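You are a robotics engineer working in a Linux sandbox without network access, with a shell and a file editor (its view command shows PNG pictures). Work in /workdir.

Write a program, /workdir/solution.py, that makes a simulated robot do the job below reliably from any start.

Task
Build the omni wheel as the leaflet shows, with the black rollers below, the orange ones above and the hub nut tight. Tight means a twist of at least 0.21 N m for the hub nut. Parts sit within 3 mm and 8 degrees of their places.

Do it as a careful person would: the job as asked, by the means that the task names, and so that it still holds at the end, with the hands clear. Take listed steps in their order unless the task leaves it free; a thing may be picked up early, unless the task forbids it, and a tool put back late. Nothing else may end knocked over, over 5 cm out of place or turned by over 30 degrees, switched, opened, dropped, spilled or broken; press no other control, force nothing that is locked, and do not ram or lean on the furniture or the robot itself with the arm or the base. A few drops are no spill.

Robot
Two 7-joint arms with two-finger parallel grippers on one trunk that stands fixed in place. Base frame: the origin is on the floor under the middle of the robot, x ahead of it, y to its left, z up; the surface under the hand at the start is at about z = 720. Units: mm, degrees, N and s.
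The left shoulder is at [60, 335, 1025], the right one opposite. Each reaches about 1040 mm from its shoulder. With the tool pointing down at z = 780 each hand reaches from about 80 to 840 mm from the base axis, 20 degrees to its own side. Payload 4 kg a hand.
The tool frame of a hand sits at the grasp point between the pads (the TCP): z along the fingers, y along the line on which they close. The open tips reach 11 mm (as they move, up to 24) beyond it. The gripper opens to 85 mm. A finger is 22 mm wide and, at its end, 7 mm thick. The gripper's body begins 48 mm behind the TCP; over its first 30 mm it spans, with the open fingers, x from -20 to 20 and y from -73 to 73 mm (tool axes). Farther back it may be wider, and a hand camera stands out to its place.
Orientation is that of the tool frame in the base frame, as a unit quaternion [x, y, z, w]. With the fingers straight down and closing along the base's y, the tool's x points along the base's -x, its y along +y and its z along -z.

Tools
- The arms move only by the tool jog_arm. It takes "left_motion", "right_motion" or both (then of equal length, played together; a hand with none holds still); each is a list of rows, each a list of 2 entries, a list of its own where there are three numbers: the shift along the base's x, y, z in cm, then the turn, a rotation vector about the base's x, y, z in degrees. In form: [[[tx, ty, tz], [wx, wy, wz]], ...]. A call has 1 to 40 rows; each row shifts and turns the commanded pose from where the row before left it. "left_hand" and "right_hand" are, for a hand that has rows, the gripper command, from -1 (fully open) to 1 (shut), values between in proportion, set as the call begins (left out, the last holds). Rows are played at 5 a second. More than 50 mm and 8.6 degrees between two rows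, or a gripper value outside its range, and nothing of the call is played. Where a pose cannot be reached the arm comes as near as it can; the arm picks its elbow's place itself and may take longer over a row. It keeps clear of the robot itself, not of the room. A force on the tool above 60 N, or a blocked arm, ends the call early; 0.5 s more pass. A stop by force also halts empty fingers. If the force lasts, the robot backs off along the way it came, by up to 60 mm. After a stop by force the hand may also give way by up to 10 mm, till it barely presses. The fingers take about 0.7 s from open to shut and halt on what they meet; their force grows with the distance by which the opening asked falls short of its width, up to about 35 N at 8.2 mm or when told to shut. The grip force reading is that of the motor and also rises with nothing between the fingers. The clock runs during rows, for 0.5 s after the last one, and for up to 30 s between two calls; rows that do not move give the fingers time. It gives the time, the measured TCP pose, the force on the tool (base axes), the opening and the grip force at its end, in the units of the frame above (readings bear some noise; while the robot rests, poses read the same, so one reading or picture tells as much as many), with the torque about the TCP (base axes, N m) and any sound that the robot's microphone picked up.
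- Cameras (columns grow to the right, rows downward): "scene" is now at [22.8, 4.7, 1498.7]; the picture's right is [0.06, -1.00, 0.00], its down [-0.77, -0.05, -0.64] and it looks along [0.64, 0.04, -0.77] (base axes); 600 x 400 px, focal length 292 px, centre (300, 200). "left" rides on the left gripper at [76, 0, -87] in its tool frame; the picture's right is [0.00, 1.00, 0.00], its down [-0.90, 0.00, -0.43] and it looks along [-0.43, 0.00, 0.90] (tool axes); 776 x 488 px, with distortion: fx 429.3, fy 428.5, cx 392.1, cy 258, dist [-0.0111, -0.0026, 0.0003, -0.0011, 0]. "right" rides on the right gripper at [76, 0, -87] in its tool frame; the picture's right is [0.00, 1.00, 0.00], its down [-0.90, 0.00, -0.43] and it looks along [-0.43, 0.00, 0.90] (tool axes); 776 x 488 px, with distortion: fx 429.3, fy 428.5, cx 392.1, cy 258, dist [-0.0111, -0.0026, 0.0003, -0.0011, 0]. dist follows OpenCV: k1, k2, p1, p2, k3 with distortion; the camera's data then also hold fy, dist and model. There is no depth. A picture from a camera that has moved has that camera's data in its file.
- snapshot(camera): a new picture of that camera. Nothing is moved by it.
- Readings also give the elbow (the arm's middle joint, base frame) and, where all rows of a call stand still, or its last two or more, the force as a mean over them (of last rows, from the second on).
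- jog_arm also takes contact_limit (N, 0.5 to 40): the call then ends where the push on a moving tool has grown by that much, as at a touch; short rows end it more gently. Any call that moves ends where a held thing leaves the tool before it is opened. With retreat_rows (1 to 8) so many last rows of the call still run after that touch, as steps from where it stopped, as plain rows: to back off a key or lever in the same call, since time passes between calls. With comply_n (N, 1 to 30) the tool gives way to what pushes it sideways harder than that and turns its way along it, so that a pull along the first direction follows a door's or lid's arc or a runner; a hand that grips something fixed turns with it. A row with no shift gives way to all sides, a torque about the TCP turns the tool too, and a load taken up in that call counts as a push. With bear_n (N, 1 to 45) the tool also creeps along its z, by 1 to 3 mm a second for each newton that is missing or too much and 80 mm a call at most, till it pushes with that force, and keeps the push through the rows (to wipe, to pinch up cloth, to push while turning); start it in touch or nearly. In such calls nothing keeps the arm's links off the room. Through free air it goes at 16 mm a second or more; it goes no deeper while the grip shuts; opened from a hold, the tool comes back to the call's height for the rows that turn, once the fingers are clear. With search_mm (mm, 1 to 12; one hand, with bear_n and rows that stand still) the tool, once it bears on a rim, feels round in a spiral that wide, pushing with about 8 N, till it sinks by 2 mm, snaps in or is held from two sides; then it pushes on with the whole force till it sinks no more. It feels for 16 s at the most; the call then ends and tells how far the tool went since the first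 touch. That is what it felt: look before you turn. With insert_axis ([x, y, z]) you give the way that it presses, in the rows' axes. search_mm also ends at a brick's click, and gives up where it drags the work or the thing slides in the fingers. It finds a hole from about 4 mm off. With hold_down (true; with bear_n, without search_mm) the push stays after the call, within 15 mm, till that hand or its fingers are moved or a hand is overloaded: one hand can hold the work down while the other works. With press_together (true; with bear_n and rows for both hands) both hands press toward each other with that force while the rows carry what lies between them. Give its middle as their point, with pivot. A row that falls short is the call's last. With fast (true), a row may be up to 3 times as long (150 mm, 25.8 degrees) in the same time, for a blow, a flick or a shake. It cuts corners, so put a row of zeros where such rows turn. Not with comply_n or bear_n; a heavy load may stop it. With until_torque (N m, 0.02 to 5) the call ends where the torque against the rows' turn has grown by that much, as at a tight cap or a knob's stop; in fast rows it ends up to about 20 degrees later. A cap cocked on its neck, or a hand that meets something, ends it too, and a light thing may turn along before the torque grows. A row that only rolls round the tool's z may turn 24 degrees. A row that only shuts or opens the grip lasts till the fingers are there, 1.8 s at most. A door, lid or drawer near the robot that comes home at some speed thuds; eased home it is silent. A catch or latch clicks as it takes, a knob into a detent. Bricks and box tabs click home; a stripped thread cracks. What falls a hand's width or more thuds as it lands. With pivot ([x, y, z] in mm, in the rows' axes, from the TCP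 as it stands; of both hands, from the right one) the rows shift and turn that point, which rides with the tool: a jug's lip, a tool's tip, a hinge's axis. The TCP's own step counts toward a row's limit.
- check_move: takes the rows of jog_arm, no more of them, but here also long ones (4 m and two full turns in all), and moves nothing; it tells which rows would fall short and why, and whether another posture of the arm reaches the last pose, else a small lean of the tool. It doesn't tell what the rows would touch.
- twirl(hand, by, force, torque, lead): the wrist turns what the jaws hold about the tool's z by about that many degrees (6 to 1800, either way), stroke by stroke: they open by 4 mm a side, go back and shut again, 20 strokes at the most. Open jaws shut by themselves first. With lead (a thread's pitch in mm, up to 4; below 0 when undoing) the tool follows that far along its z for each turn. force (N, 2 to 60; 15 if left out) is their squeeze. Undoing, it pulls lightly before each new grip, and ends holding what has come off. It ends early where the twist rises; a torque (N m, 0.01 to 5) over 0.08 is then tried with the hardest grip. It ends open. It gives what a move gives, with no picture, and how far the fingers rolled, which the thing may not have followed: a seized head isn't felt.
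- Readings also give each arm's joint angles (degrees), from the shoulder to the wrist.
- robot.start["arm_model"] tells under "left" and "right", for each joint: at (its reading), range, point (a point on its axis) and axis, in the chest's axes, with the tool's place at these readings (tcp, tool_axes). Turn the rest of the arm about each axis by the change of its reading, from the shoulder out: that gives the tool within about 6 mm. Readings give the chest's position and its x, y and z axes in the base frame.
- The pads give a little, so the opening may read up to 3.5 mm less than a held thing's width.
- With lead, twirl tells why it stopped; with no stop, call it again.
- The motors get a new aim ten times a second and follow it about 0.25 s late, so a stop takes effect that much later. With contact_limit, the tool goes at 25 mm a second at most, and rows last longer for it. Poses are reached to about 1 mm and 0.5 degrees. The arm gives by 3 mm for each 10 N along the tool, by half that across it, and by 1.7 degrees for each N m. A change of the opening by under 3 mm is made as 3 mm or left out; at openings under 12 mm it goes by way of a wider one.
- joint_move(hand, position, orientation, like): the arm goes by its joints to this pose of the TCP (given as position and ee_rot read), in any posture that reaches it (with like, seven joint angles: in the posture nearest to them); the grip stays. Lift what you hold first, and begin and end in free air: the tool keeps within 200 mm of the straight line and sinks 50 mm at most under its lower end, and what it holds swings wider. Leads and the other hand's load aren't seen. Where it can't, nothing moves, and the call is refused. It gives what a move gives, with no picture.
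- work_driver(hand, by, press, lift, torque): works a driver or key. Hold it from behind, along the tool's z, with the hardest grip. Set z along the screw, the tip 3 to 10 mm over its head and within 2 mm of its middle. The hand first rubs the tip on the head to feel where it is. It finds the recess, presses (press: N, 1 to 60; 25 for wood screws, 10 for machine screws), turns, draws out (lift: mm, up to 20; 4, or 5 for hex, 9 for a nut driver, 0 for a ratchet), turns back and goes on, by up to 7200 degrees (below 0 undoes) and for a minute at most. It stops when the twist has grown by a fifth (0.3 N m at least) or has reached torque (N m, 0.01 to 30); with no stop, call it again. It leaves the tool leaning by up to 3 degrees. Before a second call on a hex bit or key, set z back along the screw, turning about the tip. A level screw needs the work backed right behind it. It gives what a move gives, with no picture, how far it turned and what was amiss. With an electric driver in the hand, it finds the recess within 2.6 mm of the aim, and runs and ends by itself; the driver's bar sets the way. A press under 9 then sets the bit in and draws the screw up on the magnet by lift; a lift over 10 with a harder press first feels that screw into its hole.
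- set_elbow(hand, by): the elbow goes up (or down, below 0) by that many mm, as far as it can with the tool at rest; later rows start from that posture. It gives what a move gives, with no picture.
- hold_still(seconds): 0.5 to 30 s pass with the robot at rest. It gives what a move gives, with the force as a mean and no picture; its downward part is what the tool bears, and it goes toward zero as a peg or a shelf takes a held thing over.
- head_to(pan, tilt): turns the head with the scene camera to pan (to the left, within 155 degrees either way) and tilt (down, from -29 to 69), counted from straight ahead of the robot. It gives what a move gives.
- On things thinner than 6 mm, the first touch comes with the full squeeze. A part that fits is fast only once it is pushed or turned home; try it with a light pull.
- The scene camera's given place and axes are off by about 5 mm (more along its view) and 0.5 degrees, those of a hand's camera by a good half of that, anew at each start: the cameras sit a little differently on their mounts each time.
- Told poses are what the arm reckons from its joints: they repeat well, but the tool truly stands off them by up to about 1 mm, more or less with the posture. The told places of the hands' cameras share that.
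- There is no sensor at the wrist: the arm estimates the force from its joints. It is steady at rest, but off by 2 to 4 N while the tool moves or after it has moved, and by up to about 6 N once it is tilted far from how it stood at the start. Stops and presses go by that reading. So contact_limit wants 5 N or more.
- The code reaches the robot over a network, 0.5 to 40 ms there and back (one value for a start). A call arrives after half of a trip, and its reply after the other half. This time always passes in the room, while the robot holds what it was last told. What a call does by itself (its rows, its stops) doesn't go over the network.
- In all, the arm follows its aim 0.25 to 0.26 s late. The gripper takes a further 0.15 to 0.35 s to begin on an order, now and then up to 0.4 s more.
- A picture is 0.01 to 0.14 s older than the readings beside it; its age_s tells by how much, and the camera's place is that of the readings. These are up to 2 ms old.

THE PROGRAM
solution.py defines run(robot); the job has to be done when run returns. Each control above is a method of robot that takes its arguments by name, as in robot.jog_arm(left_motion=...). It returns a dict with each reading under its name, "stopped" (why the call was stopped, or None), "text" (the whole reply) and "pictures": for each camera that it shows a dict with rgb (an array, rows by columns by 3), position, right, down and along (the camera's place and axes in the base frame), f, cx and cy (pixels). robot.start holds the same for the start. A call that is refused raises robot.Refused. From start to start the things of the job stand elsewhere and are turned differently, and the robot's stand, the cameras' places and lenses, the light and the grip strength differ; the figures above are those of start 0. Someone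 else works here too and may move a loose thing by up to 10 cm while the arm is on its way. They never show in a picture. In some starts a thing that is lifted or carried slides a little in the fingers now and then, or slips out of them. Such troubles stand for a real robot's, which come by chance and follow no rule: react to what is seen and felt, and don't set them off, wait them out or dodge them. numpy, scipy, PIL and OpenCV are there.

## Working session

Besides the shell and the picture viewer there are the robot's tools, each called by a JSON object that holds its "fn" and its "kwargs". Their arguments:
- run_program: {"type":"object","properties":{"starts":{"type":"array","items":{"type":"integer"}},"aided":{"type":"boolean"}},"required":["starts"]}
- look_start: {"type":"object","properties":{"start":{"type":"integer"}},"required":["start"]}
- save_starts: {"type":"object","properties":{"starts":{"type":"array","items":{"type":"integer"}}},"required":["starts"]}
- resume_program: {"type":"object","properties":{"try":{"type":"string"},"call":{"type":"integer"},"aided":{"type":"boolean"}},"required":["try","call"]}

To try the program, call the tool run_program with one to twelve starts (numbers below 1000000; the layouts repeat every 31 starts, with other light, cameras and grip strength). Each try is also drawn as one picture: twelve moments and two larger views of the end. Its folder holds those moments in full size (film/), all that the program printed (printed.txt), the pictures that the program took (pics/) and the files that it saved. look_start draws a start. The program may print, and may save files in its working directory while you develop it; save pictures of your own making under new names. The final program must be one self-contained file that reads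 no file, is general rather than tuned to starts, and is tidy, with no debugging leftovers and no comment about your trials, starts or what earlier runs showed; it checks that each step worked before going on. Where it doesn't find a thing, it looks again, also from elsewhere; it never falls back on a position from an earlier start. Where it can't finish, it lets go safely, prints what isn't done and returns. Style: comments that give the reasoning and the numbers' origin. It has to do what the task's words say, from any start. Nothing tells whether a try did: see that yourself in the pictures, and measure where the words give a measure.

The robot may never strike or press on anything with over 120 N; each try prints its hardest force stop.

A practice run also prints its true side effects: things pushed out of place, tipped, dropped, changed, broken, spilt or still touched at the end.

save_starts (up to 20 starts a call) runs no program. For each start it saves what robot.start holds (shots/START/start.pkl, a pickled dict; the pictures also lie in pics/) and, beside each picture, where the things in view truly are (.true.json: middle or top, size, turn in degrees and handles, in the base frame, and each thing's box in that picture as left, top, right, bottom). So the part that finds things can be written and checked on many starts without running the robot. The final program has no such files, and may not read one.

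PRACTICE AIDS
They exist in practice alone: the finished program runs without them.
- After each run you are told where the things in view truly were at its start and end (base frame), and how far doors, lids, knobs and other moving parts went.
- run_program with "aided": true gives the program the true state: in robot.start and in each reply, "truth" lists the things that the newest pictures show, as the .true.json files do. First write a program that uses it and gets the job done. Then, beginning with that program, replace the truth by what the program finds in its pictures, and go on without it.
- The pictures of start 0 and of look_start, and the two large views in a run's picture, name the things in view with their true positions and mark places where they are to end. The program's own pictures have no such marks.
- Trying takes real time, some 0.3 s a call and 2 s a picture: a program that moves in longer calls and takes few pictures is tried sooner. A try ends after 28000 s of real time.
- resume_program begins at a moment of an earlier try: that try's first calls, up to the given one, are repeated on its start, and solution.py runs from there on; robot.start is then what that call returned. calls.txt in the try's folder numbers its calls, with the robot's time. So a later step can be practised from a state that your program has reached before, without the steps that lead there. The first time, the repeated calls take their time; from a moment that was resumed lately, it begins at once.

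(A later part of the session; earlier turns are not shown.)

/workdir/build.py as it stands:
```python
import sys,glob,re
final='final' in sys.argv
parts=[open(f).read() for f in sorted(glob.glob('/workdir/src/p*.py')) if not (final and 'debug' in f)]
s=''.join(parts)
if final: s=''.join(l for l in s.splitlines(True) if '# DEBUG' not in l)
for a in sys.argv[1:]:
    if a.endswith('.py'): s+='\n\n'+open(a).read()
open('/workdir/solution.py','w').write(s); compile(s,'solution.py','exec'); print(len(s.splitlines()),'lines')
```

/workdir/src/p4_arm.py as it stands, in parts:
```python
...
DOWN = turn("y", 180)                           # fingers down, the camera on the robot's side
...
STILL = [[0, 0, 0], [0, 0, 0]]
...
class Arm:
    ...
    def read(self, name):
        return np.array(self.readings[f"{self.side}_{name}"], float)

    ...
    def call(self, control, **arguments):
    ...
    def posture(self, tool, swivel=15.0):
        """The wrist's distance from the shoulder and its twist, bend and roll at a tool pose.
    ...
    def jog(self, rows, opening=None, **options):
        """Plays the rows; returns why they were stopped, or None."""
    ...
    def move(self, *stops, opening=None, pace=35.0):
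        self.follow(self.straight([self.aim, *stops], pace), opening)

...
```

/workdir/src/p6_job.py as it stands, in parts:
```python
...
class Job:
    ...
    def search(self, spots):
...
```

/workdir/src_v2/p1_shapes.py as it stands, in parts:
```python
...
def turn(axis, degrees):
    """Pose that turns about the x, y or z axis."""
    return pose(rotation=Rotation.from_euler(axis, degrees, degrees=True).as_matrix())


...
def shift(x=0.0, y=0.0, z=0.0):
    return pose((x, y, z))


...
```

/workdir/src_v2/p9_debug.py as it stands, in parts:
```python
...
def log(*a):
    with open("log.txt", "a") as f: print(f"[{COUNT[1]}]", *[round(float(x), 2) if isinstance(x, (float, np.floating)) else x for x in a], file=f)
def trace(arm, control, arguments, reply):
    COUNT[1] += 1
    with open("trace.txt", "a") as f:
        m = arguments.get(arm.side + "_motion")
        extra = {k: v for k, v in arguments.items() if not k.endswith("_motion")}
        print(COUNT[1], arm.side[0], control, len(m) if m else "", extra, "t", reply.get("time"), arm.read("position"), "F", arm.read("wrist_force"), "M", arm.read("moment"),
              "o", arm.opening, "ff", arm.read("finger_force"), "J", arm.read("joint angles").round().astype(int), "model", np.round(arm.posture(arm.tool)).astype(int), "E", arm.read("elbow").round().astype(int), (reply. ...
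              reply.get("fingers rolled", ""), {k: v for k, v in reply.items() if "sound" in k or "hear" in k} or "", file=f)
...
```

```bash
cd /workdir; python3 dev/stats.py 020_start8 020_start1; head -8 runs/020_start9/trace.txt | cut -c1-230; for s in 14 17; do echo == $s; grep -B4 -A3 "blocked" runs/020_start$s/trace.txt | sed -e 's/F \[.*\] o/ o/' | cut -c1-260; done
```

```text
020_start10 mount [0.99, 0.98] seen min 0.70 held min 0.68 wheel min 0.72 slot min 0.60 off [0.88 0.88 0.13 0.05 1.38 2.07] shaft min 0.65
    roller tries 12 short [ 1.    0.35  0.34 -0.07 -0.08] entered [-0.96, -0.52, 0.87] seat [0.24, 0.68, 0.67] nut [5.04] [' F 5.17', ' F 2.88', ' F 0.35', ' T 0.19', ' T 0.28'] put 2 home 0 trouble 0
020_start11 mount [0.99, 0.99] seen min 0.60 held min 0.67 wheel min 0.65 slot min 0.49 off [0.43 0.67 0.11 0.04 3.02 2.9 ] shaft min 0.74
    roller tries 12 short [ 0.9   0.47 -0.08 -0.13 -0.2 ] entered [-0.55, -0.82, 0.98] seat [0.55, 0.88, 0.88] nut [4.99] [' F 5.43', ' F 2.77', ' F 0.36', ' T 0.17', ' T 0.48'] put 5 home 0 trouble 0
020_start12 mount [0.97, 0.91] seen min 0.66 held min 0.65 wheel min 0.61 slot min 0.69 off [0.95 0.76 0.12 0.01 1.76 2.35] shaft min 0.77
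    roller tries 12 short [ 0.9   0.49  0.4  -0.18 -0.19] entered [0.42, 0.54, -1.86] seat [0.82, 0.64, -0.56] nut [5.16] [' F 5.82', ' F 3.38', ' F 0.73', ' T 0.64', ' T 0.65'] put 2 home 0 trouble 0
020_start13 mount [0.97, 0.98] seen min 0.68 held min 0.68 wheel min 0.68 slot min 0.60 off [0.81 0.76 0.13 0.04 2.64 2.63] shaft min 0.68
    roller tries 13 short [7.12 1.21 0.94 0.8  0.23] entered [0.39, -0.4, -0.53] seat [0.49, 0.8, -0.73] nut [5.06] [' F 5.1', ' F 2.6', ' F 0.21', ' T 0.0', ' T -0.01'] put 1 home 0 trouble 0
020_start14 mount [0.98, 0.99] seen min 0.60 held min 0.61 wheel min 0.65 slot min 0.63 off [0.76 0.72 0.12 0.01 2.69 2.65] shaft min 0.70
    roller tries 12 short [1.   0.65 0.5  0.4  0.14] entered [0.8, -0.25, -0.04] seat [0.8, 0.85, 0.06] nut [4.74] [' F 5.23', ' F 2.79', ' F 0.07', ' T 0.17', ' T 0.57'] put 3 home 1 trouble 1
020_start15 mount [0.94, 0.98] seen min 0.61 held min 0.67 wheel min 0.68 slot min 0.57 off [0.64 0.69 0.12 0.02 2.69 2.66] shaft min 0.76
    roller tries 12 short [1.01 0.33 0.2  0.19 0.17] entered [-0.13, -0.42, -0.01] seat [0.47, 0.58, 0.39] nut [4.55] [' F 5.42', ' F 2.92', ' F 0.39', ' T 0.24', ' F 0.41', ' T 0.44', ' T 0.53'] put 7 home 0 trouble 1
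020_start16 mount [0.98, 0.99] seen min 0.64 held min 0.67 wheel min 0.65 slot min 0.56 off [1.09 0.72 0.66 0.01 3.17 2.45] shaft min 0.72
    roller tries 11 short [ 0.27  0.23  0.15 -0.   -0.06] entered [0.42, 0.78, 1.16, 0.34] seat [1.02, 0.76, 0.64] nut [4.86] [' F 5.15', ' F 2.9', ' F 0.33', ' F 0.73', ' F 0.5', ' T 0.41', ' F 0.74', ' T -0.06', ' F 0.72', ' T 0.71', ' T 0.62', ' T 0.58'] put 3 home 0 trouble 4
020_start17 mount [0.96, 0.98] seen min 0.65 held min 0.66 wheel min 0.68 slot min 0.56 off [0.52 0.76 0.12 0.02 2.36 2.49] shaft min 0.75
    roller tries 12 short [1.02 0.6  0.55 0.4  0.36] entered [-0.97, 0.42, -0.66] seat [0.23, 0.52, 0.64] nut [3.52] [' F 5.13', ' F 2.7', ' F 0.33', ' T 0.16', ' T 0.23'] put 1 home 1 trouble 2
020_start18 mount [0.98, 0.98] seen min 0.66 held min 0.65 wheel min 0.65 slot min 0.59 off [0.93 0.71 0.11 0.01 1.81 2.87] shaft min 0.74
    roller tries 12 short [1.3  0.63 0.2  0.12 0.1 ] entered [-0.54, -0.89, -0.22] seat [0.46, 0.41, 0.58] nut [4.93] [' F 5.4', ' F 2.86', ' F 0.49', ' T 0.38', ' T 0.16'] put 2 home 0 trouble 0
020_start19 mount [0.99, 0.95] seen min 0.65 held min 0.55 wheel min 0.65 slot min 0.60 off [0.81 0.68 0.13 0.01 2.07 2.37] shaft min 0.74
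    roller tries 12 short [ 0.64  0.14 -0.16 -0.23 -0.29] entered [1.37, -0.13, 0.89] seat [0.37, 0.87, 1.19] nut [5.33] [' F 5.7', ' F 3.38', ' F 0.84', ' T 0.74', ' T 0.8'] put 2 home 0 trouble 0
020_start8 mount [0.96, 0.97] seen min 0.67 held min 0.66 wheel min 0.71 slot min 0.48 off [0.72 0.76 0.12 0.04 1.47 2.44] shaft min 0.72
    roller tries 12 short [ 0.44  0.28  0.27  0.   -0.06] entered [0.67, -0.19, -0.78] seat [0.77, 1.11, 0.22] nut [4.65] [' F 5.09', ' F 2.8', ' F 0.6', ' T 0.42', ' T 0.38'] put 1 home 0 trouble 0
1 r jog_arm 16 {} t 3.8 [ 329.8 -499.6  940.4] F [0.3 1.1 1.8] M [ 0.08  0.08 -0.02] o 85.3 ff 0.0 J [-40  10  -8 118   2  53 120] model [387 -15  54 104] E [ 109 -378 1440]   
2 l jog_arm 24 {'left_hand': -1.0} t 6.3 [ 588.1  328.8 1013. ] F [ 1.2 -0.8  0.2] M [0.26 0.17 0.23] o 85.3 ff 0.0 J [  32   65  111   78  -78  118 -175] model [ 582    5   71 -130] E [ 393  138 1196]   
3 l jog_arm 4 {} t 7.6 [ 588.   328.9 1013.4] F [ 1.1 -0.5  0.3] M [0.22 0.17 0.23] o 85.3 ff 0.1 J [  32   65  111   78  -78  118 -175] model [ 581    5   71 -130] E [ 393  138 1197]   
4 l joint_move  {'hand': 'left', 'position': [558.2, 357.4, 1016.4], 'orientation': [0.0, 1.0, -0.001, 0.0], 'like': [25.2, 32.5, 49.7, 77.3, -24.6, 81.2, -156.3]} t 11.0 [ 557.7  357.3 1016.8] F [ 0.5 -1.2 -0.5] M [0.07 0.01 0.02
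5 l jog_arm 16 {} t 14.8 [330.4 499.7 939.7] F [ 0.8 -0.7 -0.1] M [ 0.26 -0.05  0.02] o 85.3 ff 0.1 J [  28   50  107  119  -47   83 -176] model [ 390   15   55 -104] E [ 353  190 1293]   
6 l head_to  {'pan': 0, 'tilt': 50} t 15.9 [330.4 499.7 939.7] F [ 0.8 -0.7  0. ] M [ 0.26 -0.05  0.01] o 85.3 ff 0.1 J [  28   50  107  119  -47   83 -176] model [ 390   15   55 -104] E [ 353  190 1293]   
7 l snapshot  {'camera': 'scene'} t None [330.4 499.7 939.7] F [ 0.8 -0.7  0. ] M [ 0.26 -0.05  0.01] o 85.3 ff 0.1 J [  28   50  107  119  -47   83 -176] model [ 390   15   55 -104] E [ 353  190 1293]   
8 l jog_arm 20 {'left_hand': -1.0} t 17.5 [370.7 458.4 949. ] F [-0.5 -2.4  0.1] M [ 0.25 -0.07  0.12] o 85.3 ff 0.1 J [  22   76  131  118  -58  117 -175] model [393  14  52 -82] E [ 444  189 1124]   
== 14
51 r jog_arm 1 {'right_hand': 0.43999999999999995} t 115.0 [636.3 133.5 775.2]  o 24.1 ff 0.0 J [ 45  65 -12  58  52  52 -78] model [649 -56  55 -80] E [ 333  -63 1201]   
52 r jog_arm 8 {} t 117.0 [635.8 133.1 856.2]  o 24.1 ff 0.1 J [ 44  59 -15  56  50  59 -72] model [654 -52  60 -73] E [ 323  -83 1241]   
53 r jog_arm 22 {'right_hand': -1.0} t 123.0 [642.1  71.9 874.8]  o 85.1 ff 0.1 J [  22   60  -23   44    7   70 -124] model [ 684   -2   70 -122] E [ 402 -202 1234]   
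54 r snapshot  {'camera': 'right'} t None [642.1  71.9 874.8]  o 85.1 ff 0.1 J [  22   60  -23   44    7   70 -124] model [ 684   -2   70 -122] E [ 402 -202 1234]   
55 r jog_arm 29 {} t 128.3 [ 401.2 -368.   926.8]  o 85.1 ff 0.1 J [-61  34 -75 114  34  60  20] model [403 -12  52  43] E [ 162 -534 1379] stopped in row 22 (right hand): the arm was blocked (upper arm on something outside); the   
56 r jog_arm 6 {} t 130.0 [ 401.8 -368.3  967.5]  o 85.1 ff 0.1 J [-64  31 -79 109  30  67  24] model [427 -10  60  44] E [ 141 -523 1390]   
57 r joint_move  {'hand': 'right', 'position': [522.1, -152.5, 1004.0], 'orientation': [0.001, 1.0, 0.001, 0.002], 'like': [-0.1, 31.5, -35.6, 77.8, 18.2, 76.2, 144.2]} t 136.8 [ 522.2 -152.5 1004.2]  o 85.1 ff 0.1 J [  0  32 -36  78  18  76 144] model [573 -1
58 r jog_arm 16 {} t 140.5 [ 329.9 -500.5  940.3]  o 85.1 ff 0.0 J [-41  10 -10 117   2  53 121] model [389 -15  55 104] E [ 110 -381 1439]   
== 17
82 r jog_arm 1 {'right_hand': 0.4376470588235294} t 167.2 [635.6 -52.3 775. ]  o 23.6 ff 0.2 J [  25   49   -9  100   94   17 -120] model [ 481  -95   24 -118] E [ 350 -200 1300]   
83 r jog_arm 8 {} t 169.4 [635.7 -51.6 855.7]  o 23.6 ff 0.0 J [ 18  42 -20  98  70  25 -93] model [489 -72  27 -94] E [ 326 -248 1341]   
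84 r jog_arm 21 {'right_hand': -1.0} t 175.1 [638.6 -23.6 870.9]  o 85.1 ff 0.0 J [  16   57  -27   52   19   72 -126] model [ 661  -11   71 -122] E [ 399 -242 1257]   
85 r snapshot  {'camera': 'right'} t None [638.6 -23.6 870.9]  o 85.1 ff 0.0 J [  16   57  -27   52   19   72 -126] model [ 661  -11   71 -122] E [ 399 -242 1257]   
86 r jog_arm 28 {} t 182.8 [ 333.6 -495.8  942.3]  o 85.1 ff 0.1 J [-88  44 -95 117  48  75  66] model [387 -17  54 101] E [  59 -619 1331] stopped in row 28 (right hand): the arm was blocked (upper arm on something outside); the   
87 r jog_arm 5 {} t 184.3 [ 333.3 -495.6  967.4]  o 85.1 ff 0.1 J [-89  43 -98 114  45  78  68] model [402 -15  59 102] E [  50 -611 1339]   
88 r joint_move  {'hand': 'right', 'position': [481.1, -252.5, 1039.1], 'orientation': [-0.001, 1.0, 0.0, 0.001], 'like': [-31.1, 31.1, -67.6, 86.0, 28.8, 82.1, 142.6]} t 188.8 [ 481.1 -252.7 1038.9]  o 85.1 ff 0.0 J [-31  31 -67  86  28  82 143] model [538 -1
89 r jog_arm 16 {} t 192.6 [ 329.6 -499.6  939. ]  o 85.1 ff 0.0 J [-71  14 -46 117  13  54 108] model [387 -15  54 104] E [  86 -425 1434]   
```

```bash
cd /workdir && grep -A40 "pick hub nut" runs/020_start17/log.txt | grep -v "wheel\|carry"| cut -c1-120; grep twirl runs/020_start17/trace.txt | cut -c1-330; echo; grep -v ' slot [0-9]\|carry\|wheel' runs/020_start16/log.txt | grep -B5 -A12 TROUBLE | cut -c1-130
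```

```text
[276] pick hub nut right 0.0 [761.83 -58.36 739.37  -0.02  -0.02   0.  ] None
[279] seen [761.8  -58.06 739.9    0.01   0.     0.  ] 0.87
[282] gripped 31.5 [-0.05 -0.58 -0.18  0.15 -0.09  0.02]
[282] put down 0.75 [571.39 -85.28 739.31   0.     0.    44.96]
[286] pick hub nut right 0.25 [571.39 -85.28 739.31   0.     0.    44.96] None
[288] seen [569.44 -86.4  738.81  -0.38   2.3   44.96] 0.71
[291] gripped 31.9 [-0.81 -0.81  0.27 -0.14  0.16 -0.02]
[293] held [-0.14 -0.04 -3.79 -0.05 -0.07  0.  ] 0.7
[295] held [-0.51 -0.17 -0.65 -0.03 -0.03 -0.  ] 0.71
[313] nut on 3.52 [-0.16 -0.59 -2.48] [-1.  -0.7 -0.3]
[315]    shaft hub nut [-0.12 -0.25 70.13  0.42 -0.38 -0.  ] 0.75 0.92
[315] twirl False gap 5.13
[318]    shaft hub nut [-0.15 -0.24 67.7   0.32 -0.41 -0.  ] 0.76 0.89
[318] twirl False gap 2.7
[321]    shaft hub nut [-0.26 -0.27 65.33  0.26 -0.31  0.  ] 0.87 0.93
[321] twirl False gap 0.33
[324]    shaft hub nut [-0.19 -0.25 65.16  0.31 -0.44  0.  ] 0.77 0.95
[324] twirl True gap 0.16
[327]    shaft hub nut [ 0.02  0.21 65.23 -0.42 -0.22 -0.  ] 0.75 0.96
[327] twirl True gap 0.23
314 r twirl  {'hand': 'right', 'by': 720, 'force': 15, 'torque': 0.35, 'lead': 1.25} t 687.8 [642.3  -9.7 840.9] F [-0.3  0.6 -2.3] M [ 0.04  0.16 -0.03] o 47.5 ff 0.0 J [  37   60   25   47  -22   76 -119] model [ 680  -15   76 -136] E [ 357 -113 1229]  720.0 
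317 r twirl  {'hand': 'right', 'by': 720, 'force': 15, 'torque': 0.35, 'lead': 1.25} t 749.8 [642.1 -10.1 835.3] F [-1.7 -1.2 -0.9] M [ 0.27 -0.07  0.03] o 47.5 ff 0.1 J [  36   61   22   47  -20   75 -121] model [ 679  -15   75 -137] E [ 361 -118 1229]  720.0 
320 r twirl  {'hand': 'right', 'by': 720, 'force': 15, 'torque': 0.35, 'lead': 1.25} t 811.6 [642.3  -8.7 833.7] F [-1.2 -1.9 -1.3] M [ 0.3  -0.11  0.06] o 47.5 ff 0.0 J [  36   61   21   47  -18   75 -122] model [ 679  -16   75 -138] E [ 360 -116 1228]  720.0 
323 r twirl  {'hand': 'right', 'by': np.float64(294.58941361467805), 'force': 15, 'torque': 0.35, 'lead': 1.25} t 826.4 [642.1  -9.3 833. ] F [-1.1 -1.5 -2.9] M [ 0.17 -0.04  0.07] o 47.5 ff 0.1 J [  37   61   25   48  -23   75 -142] model [ 677  -15   74 -160] E [ 357 -111 1227] the twist at the wrist rose to the torque asked f
326 r twirl  {'hand': 'right', 'by': np.float64(244.83540699290097), 'force': 15, 'torque': 0.35, 'lead': 1.25} t 853.1 [642.3  -9.4 832.4] F [-1.2 -1.8 -0.9] M [ 0.38 -0.08  0.1 ] o 47.5 ff 0.0 J [ 24  61 -13  47  12  74  40] model [678 -15  74  38] E [ 397 -184 1230] the twist at the wrist rose to the torque asked for 34.0 

[30] lowered -0.99 [ 0.47  0.32 -1.99] [-1.9 -0.5  0.9]
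[34] pick black roller right 0.19 [564.2  134.87 749.71  -0.    -0.01  -0.32] 90
[36] seen [565.19 134.82 749.93  -0.     0.     0.81] 0.8
[39] gripped 18.4 [ 0.45  0.65  0.35 -0.06  0.11  0.2 ]
[41] held [ 0.08  0.38 -0.49 -0.   -0.44 -0.11] 0.73
[42] TROUBLE the black roller slipped out of the fingers
[46] pick black roller left 0.48 [565.97  14.73 748.74   0.    -0.     0.7 ] 150
[49] seen [564.5   14.5  749.4    0.    -0.02  -0.38] 0.73
[52] gripped 18.1 [ 0.1   0.33 -0.03  0.17 -0.02 -0.21]
[54] held [ 0.51 -0.25  0.98  0.01 -1.79 -0.42] 0.83
[62] lowered -0.31 [-0.6   0.35 -1.31] [ 0.7 -0.4 -1.4]
[66] pick black roller left 0.22 [637.98  14.87 748.67   0.     0.01   0.23] 30
[68] seen [636.5   14.88 749.42   0.    -0.03   1.43] 0.74
[71] gripped 18.9 [-0.28 -0.47  0.22  0.12 -0.03  0.16]
[73] held [ 0.34 -0.05  0.31 -0.   -0.75 -0.11] 0.76
[75] lowered 0.23 [ 0.31 -0.09 -0.77] [ 1.2 -0.1  0. ]
[79] pick black roller left 0.67 [638.    75.   748.56  -0.     0.02   0.41] 270
[81] seen [636.69  74.44 749.65   0.    -0.03  -0.23] 0.72
--
[134] held [ 0.11 -0.29  0.11 -0.    0.27 -0.16] 0.71
[147] lowered -0.52 [ 0.13 -0.02 -1.52] [-1.9 -0.8  0.5]
[151] pick orange roller right 2.66 [ 565.89 -296.49  748.82   -0.      0.01   -0.57] 180
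[153] seen [ 564.88 -295.36  749.5    -0.      0.02    0.29] 0.68
[156] gripped 18.9 [-0.69  0.03  0.05 -0.09 -0.14  0.02]
[157] TROUBLE the orange roller slipped out of the fingers
[159] pick orange roller right 2.83 [ 637.8  -295.6   748.77    0.     -0.02   -0.17] 180
[161] seen [ 636.85 -295.62  749.57    0.     -0.02   -0.38] 0.74
[164] gripped 18.9 [-0.23 -0.68 -0.53  0.08  0.22  0.12]
[166] held [ 0.27 -0.29  0.67 -0.   -1.07 -0.01] 0.74
[171] lowered 0.27 [-0.04  0.01 -0.73] [-1.4 -0.8  1.3]
[175] pick orange roller right 2.82 [ 567.3  -295.92  749.04    0.     -0.      0.21] 240
[177] seen [ 566.88 -295.34  750.3    -0.      0.78    0.  ] 0.64
[180] gripped 18.9 [-0.6   0.04  0.01  0.11  0.04  0.03]
[183] held [-0.01  0.02 -1.44 -0.    1.51  0.14] 0.69
[193] lowered -0.24 [ 0.28  0.05 -1.24] [0.3 2.1 1.5]
[197] pick orange roller right 2.85 [ 565.66 -355.7   749.13   -0.      0.      0.01] 60
[199] seen [ 565.17 -355.47  749.96   -0.      0.02    0.03] 0.7
--
[243] seen [ 747.24 -290.45  739.47   -0.17   -0.11    0.04] 0.81
[246] gripped 27.5 [-0.58 -0.32  0.24  0.15  0.32  0.24]
[248] held [ 0.06  0.05 -0.01 -0.08  0.06  0.01] 0.82
[251] held [-0.01 -0.01 -0.    0.04 -0.1   0.05] 0.85
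[259] entered 0.78 [ 0.36 -0.12 -4.22] [ 0.4  0.2 -0.4]
[261] TROUBLE the cover plate does not go down to its seat
[261] put down 1.48 [ 720.95 -230.56  739.09    0.      0.      0.52]
[269] pick cover plate right 0.03 [ 720.98 -230.43  740.18   -0.12   -0.01    2.  ] None
[271] seen [ 721.02 -230.76  739.4    -0.13   -0.14    1.86] 0.75
[274] gripped 27.5 [ 0.13  0.02 -1.05  0.31  0.06 -0.23]
[276] held [ 0.22 -0.01  0.14 -0.2  -0.01 -0.03] 0.83
[279] held [-0.01 -0.01  0.02 -0.02 -0.08  0.03] 0.85
[283] entered 1.16 [ 0.23  0.27 -3.84] [-0.5  1.4  0.3]
[284] lowered 0.76 [ 0.8 -0.1  0.9]
[288]    shaft cover plate [ 0.13 -0.08 39.22 -0.63  0.29  0.27] 0.82 0.96
[288] pick thrust collar right 0.01 [762.47 -61.45 738.68   0.     0.    -0.56] None
[290] seen [762.11 -62.58 738.32  -0.03   0.01   1.21] 0.89
[293] gripped 32.1 [-0.03  0.53 -1.41 -0.17  0.19  0.21]
--
[363] twirl True gap -0.06
[366]    shaft hub nut [ 0.02 -0.2  65.72 -0.29  0.08 -0.  ] 0.92 0.91
[366] twirl False gap 0.72
[369]    shaft hub nut [-0.23 -0.12 65.71 -0.26 -0.15  0.  ] 0.88 0.93
[369] twirl True gap 0.71
[370] TROUBLE the hub nut does not get tight
[374]    shaft hub nut [-0.05  0.13 65.05 -0.2   0.03 -0.  ] 0.88 0.91
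[377]    shaft hub nut [ 0.29  0.02 65.62 -0.31  0.13  0.  ] 0.88 0.94
[377] twirl True gap 0.62
[380]    shaft hub nut [ 0.28  0.04 65.58 -0.32 -0.01  0.  ] 0.88 0.94
[380] twirl True gap 0.58
```

```bash
cd /workdir && grep twirl runs/020_start16/trace.txt | sed -e "s/{'hand.*'by'/by/" -e 's/E \[[^]]*\]//' -e 's/model \[[^]]*\]//'| cut -c1-300; echo;  sed -n 252,262p runs/020_start16/trace.txt | sed -e 's/J \[.*E \[[^]]*\]//' | cut -c1-330; for s in 8 10 11 12 13 14 15 17 18 19; do echo == $s; grep twirl runs/020_start$s/trace.txt | tail -n +4 | sed -e "s/{'hand.*'by'/by/" -e 's/E \[[^]]*\]//' -e 's/model \[[^]]*\]//' -e "s/'force.*} t/t/" -e 's/the twist at the wrist//'| cut -c1-200; done
```

```text
341 r twirl  by: 720, 'force': 15, 'torque': 0.35, 'lead': 1.25} t 757.6 [ 642.2 -110.   839.1] F [0.3 0.8 0.3] M [-0.18 -0.08  0.08] o 47.5 ff 0.1 J [  35   55   34   63  -29   69 -163]    720.0 
344 r twirl  by: 720, 'force': 15, 'torque': 0.35, 'lead': 1.25} t 820.4 [ 642.5 -110.1  836. ] F [ 0.5 -0.2 -0.6] M [ 0.22 -0.02  0.15] o 47.5 ff 0.1 J [  36   56   36   63  -31   69 -163]    720.0 
347 r twirl  by: 720, 'force': 15, 'torque': 0.35, 'lead': 1.25} t 883.3 [ 641.9 -110.2  833. ] F [ 1.  -0.4  0.6] M [ 0.18  0.06 -0.04] o 47.5 ff 0.1 J [  37   56   36   64  -32   69 -163]    720.0 
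350 r twirl  by: np.float64(294.915198792678), 'force': 15, 'torque': 0.35, 'lead': 1.25} t 920.5 [ 642.4 -110.2  833.4] F [-0.4 -0.5 -0.7] M [ 0.23 -0.14  0.09] o 47.5 ff 0.1 J [  30   54   22   62  -19   68 -105]    295.0 
353 r twirl  by: np.float64(409.69201868581877), 'force': 15, 'torque': 0.35, 'lead': 1.25} t 963.5 [ 642. -111.  833.] F [ 0.1  0.7 -0.8] M [-0.15 -0.09  0.1 ] o 47.5 ff 0.1 J [  35   56   33   63  -29   69 -148]    410.0 
356 r twirl  by: np.float64(343.9513816945946), 'force': 15, 'torque': 0.35, 'lead': 1.25} t 1006.8 [ 641.9 -110.1  833. ] F [ 1.   1.7 -1.3] M [-0.08  0.26  0.04] o 47.5 ff 0.1 J [ 20  53  -1  62   1  65 -17]   the twist at the wrist rose to the torque asked for 211.0 
359 r twirl  by: np.float64(316.7211324396776), 'force': 15, 'torque': 0.35, 'lead': 1.25} t 1045.4 [ 642.1 -110.   833. ] F [ 0.7  0.3 -0.5] M [ 0.25 -0.06  0.13] o 47.5 ff 0.1 J [  34   55   30   63  -27   68 -137]    317.0 
362 r twirl  by: np.float64(411.74845556459695), 'force': 15, 'torque': 0.35, 'lead': 1.25} t 1104.2 [ 642.1 -109.8  833.4] F [ 1.2  0.7 -0.5] M [0.18 0.02 0.02] o 47.5 ff 0.1 J [ 10  56 -26  61  23  68  83]   the twist at the wrist rose to the torque asked for 291.0 
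365 r twirl  by: 200.0, 'force': 15, 'torque': 0.35, 'lead': 1.25} t 1121.2 [ 642.2 -109.8  832.1] F [ 0.4 -0.2 -0.4] M [0.09 0.05 0.12] o 47.5 ff 0.2 J [ 30  54  20  62 -18  66 -93]    200.0 
368 r twirl  by: np.float64(407.17064774155006), 'force': 15, 'torque': 0.31, 'lead': 1.25} t 1137.0 [ 642.1 -110.9  832.4] F [ 0.8  1.7 -0.5] M [ 0.02  0.02 -0.06] o 48.1 ff 0.0 J [  32   55   26   63  -23   68 -118]   the twist at the wrist rose to the torque asked for 20.0 
376 r twirl  by: 720, 'force': 15, 'torque': 0.35, 'lead': 1.25} t 1198.9 [ 642.2 -110.4  833.2] F [ 0.4 -0.1 -0.1] M [ 0.06 -0.2  -0.08] o 47.2 ff 0.1 J [ 24  54   8  62  -7  66 -44]   the twist at the wrist rose to the torque asked for 209.0 
379 r twirl  by: np.float64(377.96432655045646), 'force': 15, 'torque': 0.35, 'lead': 1.25} t 1233.4 [ 641.9 -110.1  833.1] F [0.2 1.6 0.4] M [0.01 0.04 0.26] o 48.1 ff 0.1 J [ 24  53   8  62  -7  65 -44]   the twist at the wrist rose to the torque asked for 162.0 

252 r jog_arm 4 {} t 548.9 [ 642.7 -110.5  837.6] F [0.4 0.8 1.1] M [-0.19 -0.13  0.12] o 27.5 ff 21.3    
253 r jog_arm 2 {} t 549.8 [ 642.7 -110.5  837.7] F [0.5 0.8 0.8] M [-0.19 -0.12  0.12] o 27.5 ff 21.4    
254 r jog_arm 2 {} t 550.7 [ 643.5 -111.2  837.2] F [ 0.2  0.7 -0.1] M [-0.1  -0.02  0.14] o 27.5 ff 22.2    
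255 r jog_arm 2 {} t 551.6 [ 643.4 -111.4  837. ] F [ 0.1  0.6 -0.6] M [-0.13  0.08  0.11] o 27.5 ff 21.5    
256 r jog_arm 2 {} t 552.5 [ 642.7 -110.7  836.9] F [ 1.   0.4 -1.6] M [-0.13  0.13 -0.04] o 27.5 ff 22.1    
257 r jog_arm 2 {} t 553.4 [ 643.6 -111.2  837.3] F [ 0.2  0.9 -0.8] M [-0.29 -0.23  0.14] o 27.5 ff 22.1    
258 r jog_arm 2 {} t 554.3 [ 643.4 -111.3  836.9] F [ 0.1  0.8 -1.3] M [-0.21 -0.08  0.11] o 27.5 ff 21.5    
259 r jog_arm 10 {'contact_limit': 7} t 556.8 [ 643.5 -111.2  831.6] F [ 0.4  0.2 -0.4] M [-0.04 -0.05  0.12] o 27.5 ff 21.2    
260 r jog_arm 9 {'contact_limit': 7} t 559.5 [ 643.  -110.7  817.5] F [-0.7  0.8  1.8] M [-0.04 -0.03  0.03] o 27.5 ff 21.9  stopped in row 9 (right hand): the force on the tool changed by as much as was asked; the   
261 r jog_arm 4 {'contact_limit': 12} t 560.8 [ 643.  -110.7  817.2] F [-2.3 -0.1  7.2] M [-0.05  0.05  0.01] o 27.5 ff 21.8    
262 r jog_arm 15 {} t 564.4 [ 721.2 -231.4  783.7] F [ 0.4  0.7 -0.4] M [ 0.04  0.   -0.03] o 27.3 ff 22.3    
== 8
294 r twirl  by: np.float64(373.0257428136101), t 786.9 [641.8  -9.5 833.1] F [-1.4  1.6  0.9] M [-0.06 -0.09 -0.21] o 47.2 ff 0.1 J [ 32  60   8  48  -8  73 -67]    rose to the torque asked for 12.0 
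297 r twirl  by: np.float64(321.80840167591305), t 801.4 [641.7  -9.4 833. ] F [-2.6  1.1 -1.3] M [-0.12 -0.21 -0.15] o 47.6 ff 0.0 J [ 32  60  10  48  -9  73 -73]    rose to the torque asked for 2.0 
== 10
321 r twirl  by: np.float64(299.46531574609253), t 835.8 [641.5 -58.2 832.9] F [-0.6 -2.2 -0.7] M [ 0.47 -0.25 -0.17] o 46.4 ff 0.2 J [ 29  56  10  56  -9  68 -63]    rose to the torque asked for 12.0
324 r twirl  by: np.float64(254.8142476000903), t 850.4 [642.5 -59.  832.8] F [ 0.3 -1.3 -0.3] M [0.37 0.06 0.05] o 47.2 ff 0.0 J [ 30  56  14  56 -12  68 -78]    rose to the torque asked for 11.0 
== 11
349 r twirl  by: np.float64(302.3400409315218), t 886.2 [592.  -59.4 831.8] F [ 1.3 -0.4  2.9] M [0.05 0.34 0.04] o 47.6 ff 0.1 J [  44   53   35   71  -30   65 -155]    rose to the torque asked for 5
352 r twirl  by: np.float64(247.95714376411343), t 929.2 [591.7 -59.3 831.8] F [ 0.1 -0.4  2.1] M [0.04 0.21 0.11] o 47.6 ff 0.0 J [ 28  50   2  69  -2  61 -36]    rose to the torque asked for 213.0 
== 12
308 r twirl  by: np.float64(409.98976739175123), t 821.8 [642.2 -60.4 832.3] F [-2.8 -0.3  0.9] M [ 0.16 -0.36 -0.08] o 47.7 ff 0.1 J [ 30  56  14  56 -12  69 -76]    rose to the torque asked for 11.0
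311 r twirl  by: np.float64(383.57149678982023), t 838.5 [641.8 -60.4 833.9] F [-1.4  0.2 -0.2] M [ 0.39 -0.45 -0.15] o 47.7 ff 0.1 J [  34   57   23   57  -20   70 -116]    rose to the torque asked f
== 13
304 r twirl  by: np.float64(259.53700599421063), t 802.5 [641.7  -9.6 833.1] F [-0.5  2.4  0.2] M [-0.45  0.06 -0.06] o 47.6 ff 0.1 J [ 32  60   9  48  -8  73 -66]    rose to the torque asked for 11.0
307 r twirl  by: np.float64(200.27825259658857), t 816.6 [642.2  -9.7 832.5] F [-0.5  1.7 -0.8] M [-0.15 -0.06 -0.06] o 46.7 ff 0.1 J [ 32  60  10  48  -9  73 -72]    rose to the torque asked for 2.0 
== 14
350 l twirl  by: np.float64(219.79034851199685), t 846.7 [642.9  90.2 832.9] F [ 0.8  0.7 -1.5] M [-0.03  0.28  0.02] o 47.3 ff 0.1 J [  8  59 -35  58  31  71 138]    rose to the torque asked for 2.0 
353 l twirl  by: np.float64(248.61984335372836), t 871.0 [643.4  90.1 833.7] F [ 1.1  0.8 -1. ] M [-0.29  0.3   0.04] o 46.5 ff 0.0 J [ 24  54   3  60  -3  66 -15]    rose to the torque asked for 2.0 
== 15
355 r twirl  by: np.float64(312.82061019726825), t 922.7 [ 590.6 -108.6  833.5] F [-1.2  1.   0.9] M [-0.17 -0.17  0.02] o 47.9 ff 0.0 J [ 30  47  14  76 -12  58 -70]    rose to the torque asked for 1
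358 r twirl  by: np.float64(267.8919251519328), t 951.6 [ 590.6 -110.   832.8] F [-0.8  1.5  0.3] M [-0.15 -0.09  0.06] o 47.6 ff 0.1 J [  41   50   36   76  -30   62 -146]    268.0 
361 r twirl  by: np.float64(319.0040768360377), t 995.8 [ 591.5 -109.2  833.1] F [-1.7  0.4  0.4] M [-0.1  -0.13 -0.05] o 47.6 ff 0.0 J [ 24  48   3  74  -3  60 -32]    rose to the torque asked for 21
364 r twirl  by: np.float64(326.50749448353963), t 1028.1 [ 591.5 -109.7  833.6] F [-2.2  0.7  0. ] M [-0.02 -0.26 -0.02] o 47.9 ff 0.1 J [ 24  47   4  75  -4  58 -36]    rose to the torque asked for 
== 17
323 r twirl  by: np.float64(294.58941361467805), t 826.4 [642.1  -9.3 833. ] F [-1.1 -1.5 -2.9] M [ 0.17 -0.04  0.07] o 47.5 ff 0.1 J [  37   61   25   48  -23   75 -142]    rose to the torque asked f
326 r twirl  by: np.float64(244.83540699290097), t 853.1 [642.3  -9.4 832.4] F [-1.2 -1.8 -0.9] M [ 0.38 -0.08  0.1 ] o 47.5 ff 0.0 J [ 24  61 -13  47  12  74  40]    rose to the torque asked for 34.0
== 18
303 l twirl  by: np.float64(340.3725005197848), t 803.6 [642.3  90.4 832.5] F [0.6 0.4 1.5] M [0.19 0.08 0.16] o 47.6 ff 0.0 J [ 12  57 -26  59  23  68  97]    rose to the torque asked for 38.0 
306 l twirl  by: np.float64(309.03138393065456), t 819.7 [641.9  89.5 832.6] F [0.  0.3 0.9] M [ 0.06 -0.02  0.07] o 47.3 ff 0.0 J [ 10  58 -31  59  28  69 122]    rose to the torque asked for 22.0 
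== 19
315 r twirl  by: np.float64(441.7571830959605), t 826.5 [642.6 -59.7 834.2] F [-0.2  0.2 -1.6] M [-0.1   0.02 -0.03] o 47.5 ff 0.1 J [ 26  56   2  56  -2  68 -35]    rose to the torque asked for 38.0 
318 r twirl  by: np.float64(413.3718181637014), t 840.8 [642.  -59.9 834.3] F [-0.8  0.1 -2.4] M [-0.19  0.    0.07] o 46.8 ff 0.0 J [ 26  56   3  56  -3  68 -40]    rose to the torque asked for 2.0 
```

```bash
cd /workdir && grep -n "twirl" runs/020_start17/calls.txt | cut -c1-600; ls runs/020_start17/film runs/020_start14/film; python3 dev/m.py 2>&1 | head -3; cat dev/m.py | head -30
```

```text
314:314 687.8 s twirl
317:317 749.8 s twirl
320:320 811.6 s twirl
323:323 826.4 s twirl
326:326 853.1 s twirl
runs/020_start14/film:
00_0s.png
01_31s.png
02_67s.png
03_93s.png
04_128s.png
05_188s.png
06_247s.png
07_351s.png
08_439s.png
09_545s.png
10_832s.png
11_878s.png

runs/020_start17/film:
00_0s.png
01_32s.png
02_73s.png
03_101s.png
04_135s.png
05_175s.png
06_252s.png
07_312s.png
08_401s.png
09_501s.png
10_750s.png
11_860s.png
Traceback (most recent call last):
  File "/workdir/dev/m.py", line 3, in <module>
    out,cols,sc=sys.argv[1],int(sys.argv[2]),float(sys.argv[3]); fs=sys.argv[4:]; box=None
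import sys,cv2,numpy as np,glob
# usage: m.py out cols scale files...
out,cols,sc=sys.argv[1],int(sys.argv[2]),float(sys.argv[3]); fs=sys.argv[4:]; box=None
if fs[0].count(',')==3: box=[int(a) for a in fs.pop(0).split(',')]
ims=[]
for f in fs:
    im=cv2.imread(f)
    if box: im=im[box[1]:box[3],box[0]:box[2]]
    im=cv2.resize(im,None,fx=sc,fy=sc,interpolation=cv2.INTER_AREA); cv2.putText(im,f.split('/')[-1][:-4],(4,im.shape[0]-6),0,.5,(0,255,255),1); ims.append(im)
h,w=max(i.shape[0] for i in ims),max(i.shape[1] for i in ims)
ims=[np.pad(i,((0,h-i.shape[0]),(0,w-i.shape[1]),(0,0))) for i in ims]
while len(ims)%cols: ims.append(ims[0]*0)
cv2.imwrite(out,np.vstack([np.hstack(ims[i:i+cols]) for i in range(0,len(ims),cols)]))
```

```bash
cd /workdir && cat > dev/elb.py <<'E'
import sys,glob,re,numpy as np
np.set_printoptions(suppress=True,precision=0,linewidth=200)
def parse(l):
    w=l.split()
    arr=lambda s:np.array([float(x) for x in s.split()])
    return dict(n=int(w[0]),side=w[1],ctl=w[2],rows=w[3],pos=arr(re.search(r' t \S+ \[([^]]*)\]',l).group(1)),J=arr(re.search(r'J \[([^]]*)\]',l).group(1)),
      model=arr(re.search(r'model \[([^]]*)\]',l).group(1)),E=arr(re.search(r'E \[([^]]*)\]',l).group(1)),ff=float(re.search(r'ff (\S+)',l).group(1)))
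if __name__=='__main__':
  for d in sorted(sum([glob.glob(f'/workdir/runs/{a}*') for a in sys.argv[1:]],[])):
    R=[parse(l) for l in open(d+'/trace.txt')]
    out=[]
    for side,s in (('r',-1),('l',1)):
        r=[x for x in R if x['side']==side]
        pk=[x for x in r if abs(x['pos'][1])>490]; wk=[x for x in r if abs(x['pos'][1])<=490]
        w=max(wk,key=lambda x:s*x['E'][1])
        out.append(f"{side} park {sorted(int(s*x['E'][1]) for x in pk)[-3:]} work {s*w['E'][1]:.0f} at {w['pos']} minz {min(x['E'][2] for x in r):.0f} in {min(s*x['E'][1] for x in r):.0f}")
    print(d[-11:],'ff',max(x['ff'] for x in R),' | '.join(out))
E
python3 dev/elb.py 018 019 020
```

```text
/018_start1 ff 37.6 r park [402, 439, 493] work 407 at [551. -17. 856.] minz 1125 in -49 | l park [425, 455, 490] work 450 at [ 640.  198. 1009.] minz 1017 in -91
/018_start4 ff 35.5 r park [380, 407, 457] work 326 at [ 635. -108. 1010.] minz 1157 in -46 | l park [429, 496, 651] work 574 at [637. 338. 769.] minz 1093 in 100
/019_start0 ff 35.6 r park [418, 617, 622] work 514 at [ 712. -250.  982.] minz 1127 in -24 | l park [375, 711, 711] work 444 at [601.  -4. 816.] minz 1096 in 32
/019_start2 ff 27.6 r park [400, 427, 578] work 407 at [ 670. -209. 1010.] minz 1180 in -12 | l park [384, 711, 711] work 491 at [710. 234. 981.] minz 1059 in 43
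/019_start3 ff 45.5 r park [385, 400, 564] work 373 at [ 661. -170. 1010.] minz 1143 in -30 | l park [384, 402, 667] work 482 at [600.  45. 814.] minz 1072 in 65
/019_start5 ff 22.5 r park [399, 414, 611] work 464 at [557. -37. 784.] minz 1117 in -31 | l park [385, 593, 620] work 444 at [551.  -3. 815.] minz 1114 in 6
/019_start6 ff 34.6 r park [386, 490, 536] work 374 at [608.  14. 789.] minz 1144 in -35 | l park [419, 547, 635] work 467 at [600.  46. 815.] minz 1077 in 49
/019_start7 ff 45.5 r park [402, 430, 520] work 489 at [ 676. -137.  790.] minz 1087 in 15 | l park [369, 511] work 328 at [ 600. -104.  815.] minz 1147 in -3
020_start10 ff 42.7 r park [418, 439, 530] work 454 at [608. -86. 790.] minz 1132 in -23 | l park [375, 383, 396] work 369 at [ 645.  144. 1010.] minz 1148 in -58
020_start11 ff 27.6 r park [446, 502, 605] work 606 at [ 588. -306.  770.] minz 1108 in -12 | l park [378, 382, 453] work 358 at [ 635.  140. 1009.] minz 1166 in -42
020_start12 ff 31.7 r park [392, 403, 565] work 453 at [ 561. -137.  769.] minz 1124 in -18 | l park [372, 380, 381] work 331 at [ 643.  130. 1010.] minz 1151 in -58
020_start13 ff 37.6 r park [429, 432, 593] work 427 at [608. -37. 784.] minz 1130 in -21 | l park [377, 607, 657] work 437 at [601.  -4. 815.] minz 1111 in 22
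020_start14 ff 41.6 r park [371, 380, 381] work 534 at [ 401. -368.  927.] minz 1120 in -46 | l park [394, 395, 617] work 526 at [565. 337. 769.] minz 1129 in 27
020_start15 ff 21.6 r park [437, 518, 620] work 641 at [ 586. -357.  770.] minz 1076 in -24 | l park [373, 375, 385] work 303 at [ 619.   94. 1009.] minz 1123 in -71
020_start16 ff 22.7 r park [432, 445, 525] work 536 at [ 601. -348.  976.] minz 1083 in 7 | l park [369, 372] work 292 at [ 651.   85. 1009.] minz 1175 in -35
020_start17 ff 29.4 r park [428, 611, 619] work 446 at [ 481. -253. 1039.] minz 1143 in -15 | l park [380, 710, 711] work 453 at [600.  -4. 809.] minz 1080 in 40
020_start18 ff 30.7 r park [325, 359, 374] work 286 at [608.  64. 790.] minz 1126 in -60 | l park [390, 396, 525] work 472 at [600.  96. 814.] minz 1123 in -3
020_start19 ff 35.8 r park [409, 423, 582] work 460 at [676. -86. 790.] minz 1121 in -14 | l park [369, 383] work 356 at [ 669.  151. 1010.] minz 1156 in -51
/020_start8 ff 38.6 r park [425, 431, 567] work 411 at [573. -86. 855.] minz 1167 in -23 | l park [442, 634, 686] work 435 at [601.  -4. 855.] minz 1072 in 33Traceback (most recent call last):
  File "/workdir/dev/elb.py", line 15, in <module>
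    w=max(wk,key=lambda x:s*x['E'][1])
ValueError: max() iterable argument is empty
```

```bash
cd /workdir && python3 dev/m.py pics/m.png 3 0.7 runs/020_start14/film/0[0345]*.png runs/020_start17/film/0[56]*.png
```

```text
(no output)
```

View /workdir/pics/m.png

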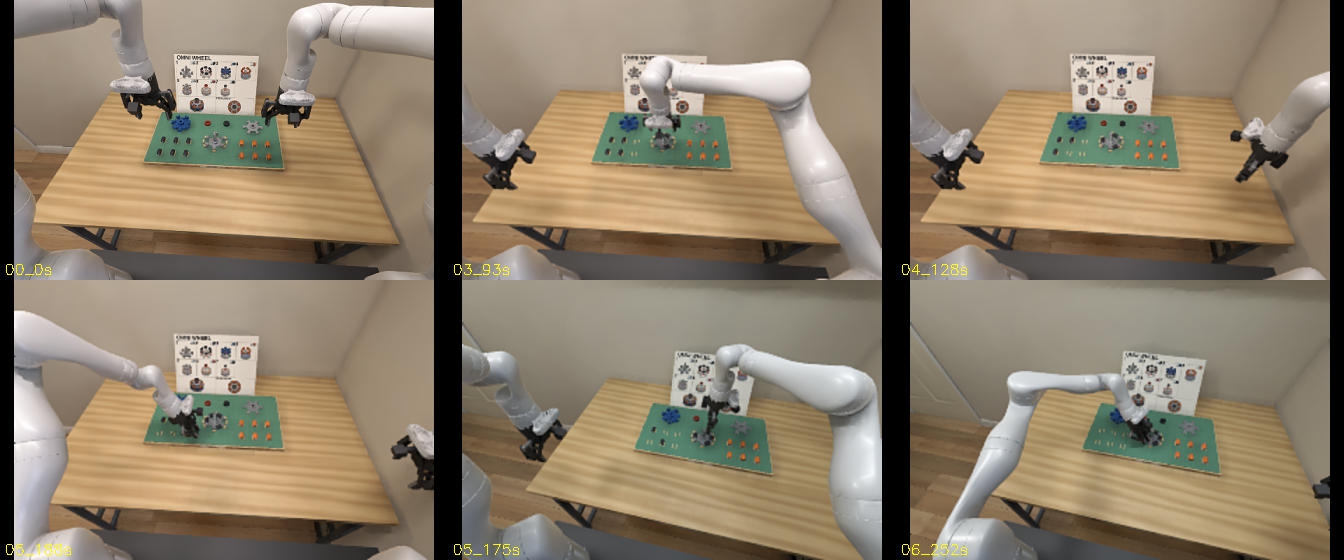

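```bash
cd /workdir && cat > dev/elb2.py <<'E'
import sys,glob,numpy as np
sys.path.insert(0,'/workdir/dev')
from elb import parse
rows=[]
def swivel(x,s):
    return 0
for d in sorted(sum([glob.glob(f'/workdir/runs/{a}*') for a in ('018','019','020')],[])):
    if 'start9' in d: continue
    R=[parse(l) for l in open(d+'/trace.txt')]
    for side,s in (('r',-1),('l',1)):
        r=[x for x in R if x['side']==side]
        for a,b in zip(r,r[1:]):
            if b['ctl']=='jog_arm' and int(b['rows'])>=10:
                rows.append([int(b['rows']),s*(b['E'][1]-a['E'][1]),s*(b['pos'][1]-a['pos'][1]),-s*(b['model'][3]-a['model'][3]),s*(b['model'][1]-a['model'][1]),s*a['E'][1],s*b['E'][1],abs(b['pos'][1])>490])
A=np.array(rows,float); print(len(A))
c,res,*_=np.linalg.lstsq(np.c_[A[:,2:5],np.ones(len(A))],A[:,1],rcond=None); print(c,np.std(A[:,1]-np.c_[A[:,2:5],np.ones(len(A))]@c))
print(A[np.argsort(-A[:,1]/(A[:,0]-3))[:15]])
print(A[(A[:,7]==0)][np.argsort(-A[A[:,7]==0][:,6])[:15]])
E
python3 dev/elb2.py
cat > dev/exp.py <<'E'
def run(robot):
    job = Job(robot)
    arm = job.arms[1]; l = job.arms[0]
    job.bench.level = 740
    def st(a, tag): log(tag, a.read("position"), "J", a.read("joint angles").round(), "E", a.read("elbow").round(), "model", np.round(a.posture(a.tool)), a.readings["time"], a.readings.get("text", "")[:0])
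    st(l, "left start")
    r = l.call("set_elbow", hand="left", by=200); st(l, "left up"); log(r["text"][:400])
    l.move(shift(330, 500, 940) @ DOWN); st(l, "left aside")
    for yaw in (0, 40, 80, 120):
        arm.move(shift(560, -200, 880) @ turn("z", yaw) @ DOWN); st(arm, f"yaw {yaw}")
    r = arm.call("set_elbow", hand="right", by=200); st(arm, "up"); log(r["text"][:400])
    r = arm.call("set_elbow", hand="right", by=200); st(arm, "up"); log(r["text"][:400])
    for yaw in (160, 200, 240):
        arm.move(shift(560, -200, 880) @ turn("z", yaw) @ DOWN); st(arm, f"yaw {yaw}")
    arm.jog([STILL] * 30); st(arm, "still")
    for i in range(3):
        arm.move(shift(560, -200, 980) @ turn("z", 240) @ DOWN, shift(560, -200, 880) @ turn("z", 240) @ DOWN); st(arm, "updown")
    r = arm.call("set_elbow", hand="right", by=200); st(arm, "up"); log(r["text"][:400])
    for yaw in (200, 160, 120, 80, 40):
        arm.move(shift(560, -200, 880) @ turn("z", yaw) @ DOWN); st(arm, f"yaw {yaw}")
    r = arm.call("set_elbow", hand="right", by=200); st(arm, "up"); log(r["text"][:400])
    arm.move(shift(320, -430, 940) @ turn("z", 0) @ DOWN); st(arm, "park")
E
python3 build.py dev/exp.py
```

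```text
1206
[ 0.  0. -2. -1.] 66.37256590678102
[[  14.  298.  245.   54.  -32.  222.  520.    0.]
 [  22.  493.  271.  183. -100.   17.  510.    0.]
 [  14.  275.  245.   25.  -32.  297.  572.    0.]
 [  22.  461.  272.  167.  -90.   38.  499.    0.]
 [  22.  458.  272.  166.  -90.   31.  489.    0.]
 [  22.  440.  211.  180. -103.   38.  478.    0.]
 [  22.  439.  210.  177.  -98.   21.  460.    0.]
 [  20.  390.  452.   21.   -5.  277.  667.    1.]
 [  21.  412.  527.   35.  -14.  181.  593.    1.]
 [  22.  426.  212.  180.  -98.  -30.  396.    0.]
 [  22.  425.  212.  176.  -97.  -23.  402.    0.]
 [  23.  447.  616.  194.  -42.   89.  536.    1.]
 [  11.  178.   22.   14.  -33.   89.  267.    0.]
 [  22.  419.  534.    6.  -15.  215.  634.    1.]
 [  22.  418.  210.  163.  -91.   19.  437.    0.]]
[[  15.   20. -143.    7.  -26.  620.  640.    0.]
 [  10.   -1.   -0.   -1.   -0.  632.  631.    0.]
 [  22.  158.    5.  126.  -36.  472.  630.    0.]
 [  24.  285.  174.  165.  -24.  327.  612.    0.]
 [  12.  -31.   -5.   -4.    1.  641.  610.    0.]
 [  10.   -1.   -1.    0.   -0.  611.  610.    0.]
 [  21.  141.    3.  118.  -27.  468.  609.    0.]
 [  24.  350.  257.  171.  -24.  255.  605.    0.]
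 [  10.    4.    0.    0.   -1.  583.  587.    0.]
 [  35.  316.    5.  229.  -52.  270.  586.    0.]
 [  12.  -22.    9.   -2.    1.  606.  584.    0.]
 [  14.  275.  245.   25.  -32.  297.  572.    0.]
 [  15.  -49. -110.   -6.   -6.  614.  565.    0.]
 [  17.   96.   -0.   75.  -29.  463.  559.    0.]
 [  17.   94.   62.  -40.  -15.  442.  536.    0.]]
1844 lines
```

{"fn": "run_program", "kwargs": {"starts": [9]}}

```text
start 9: the program ran to its end; ended at 60 s after 24 calls; force stops 0; side effects: none; picture: runs/021_start9/film.png
truly, at the start (base frame, mm): black roller middle [565.0, 215.0, 750.0], turned -90.0 degrees; black roller middle [565.0, 275.0, 750.0], turned -90.0 degrees; black roller middle [565.0, 335.0, 750.0], turned -90.0 degrees; black roller middle [637.0, 215.0, 750.0], turned -90.0 degrees; black roller middle [637.0, 275.0, 750.0], turned -90.0 degrees; black roller middle [637.0, 335.0, 750.0], turned -90.0 degrees; orange roller middle [565.0, -35.0, 750.0], turned -90.0 degrees; orange roller middle [565.0, -95.0, 750.0], turned -90.0 degrees; orange roller middle [565.0, -155.0, 750.0], turned -90.0 degrees; orange roller middle [637.0, -35.0, 750.0], turned -90.0 degrees; orange roller middle [637.0, -95.0, 750.0], turned -90.0 degrees; orange roller middle [637.0, -155.0, 750.0], turned -90.0 degrees; middle plate middle [747.0, 270.0, 752.0], turned -90.0 degrees; cover plate middle [747.0, -90.0, 748.0], turned -90.0 degrees; thrust collar middle [762.0, 138.0, 744.0], turned -90.0 degrees; hub nut middle [762.0, 42.0, 747.0], turned -90.0 degrees
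truly, at the end (base frame, mm): black roller middle [565.0, 215.0, 750.0], turned -90.0 degrees; black roller middle [565.0, 275.0, 750.0], turned -90.0 degrees; black roller middle [565.0, 335.0, 750.0], turned -90.0 degrees; black roller middle [637.0, 215.0, 750.0], turned -90.0 degrees; black roller middle [637.0, 275.0, 750.0], turned -90.0 degrees; black roller middle [637.0, 335.0, 750.0], turned -90.0 degrees; orange roller middle [565.0, -35.0, 750.0], turned -90.0 degrees; orange roller middle [565.0, -95.0, 750.0], turned -90.0 degrees; orange roller middle [565.0, -155.0, 750.0], turned -90.0 degrees; orange roller middle [637.0, -35.0, 750.0], turned -90.0 degrees; orange roller middle [637.0, -95.0, 750.0], turned -90.0 degrees; orange roller middle [637.0, -155.0, 750.0], turned -90.0 degrees; middle plate middle [747.0, 270.0, 752.0], turned -90.0 degrees; cover plate middle [747.0, -90.0, 748.0], turned -90.0 degrees; thrust collar middle [762.0, 138.0, 744.0], turned -90.0 degrees; hub nut middle [762.0, 42.0, 747.0], turned -90.0 degrees
```

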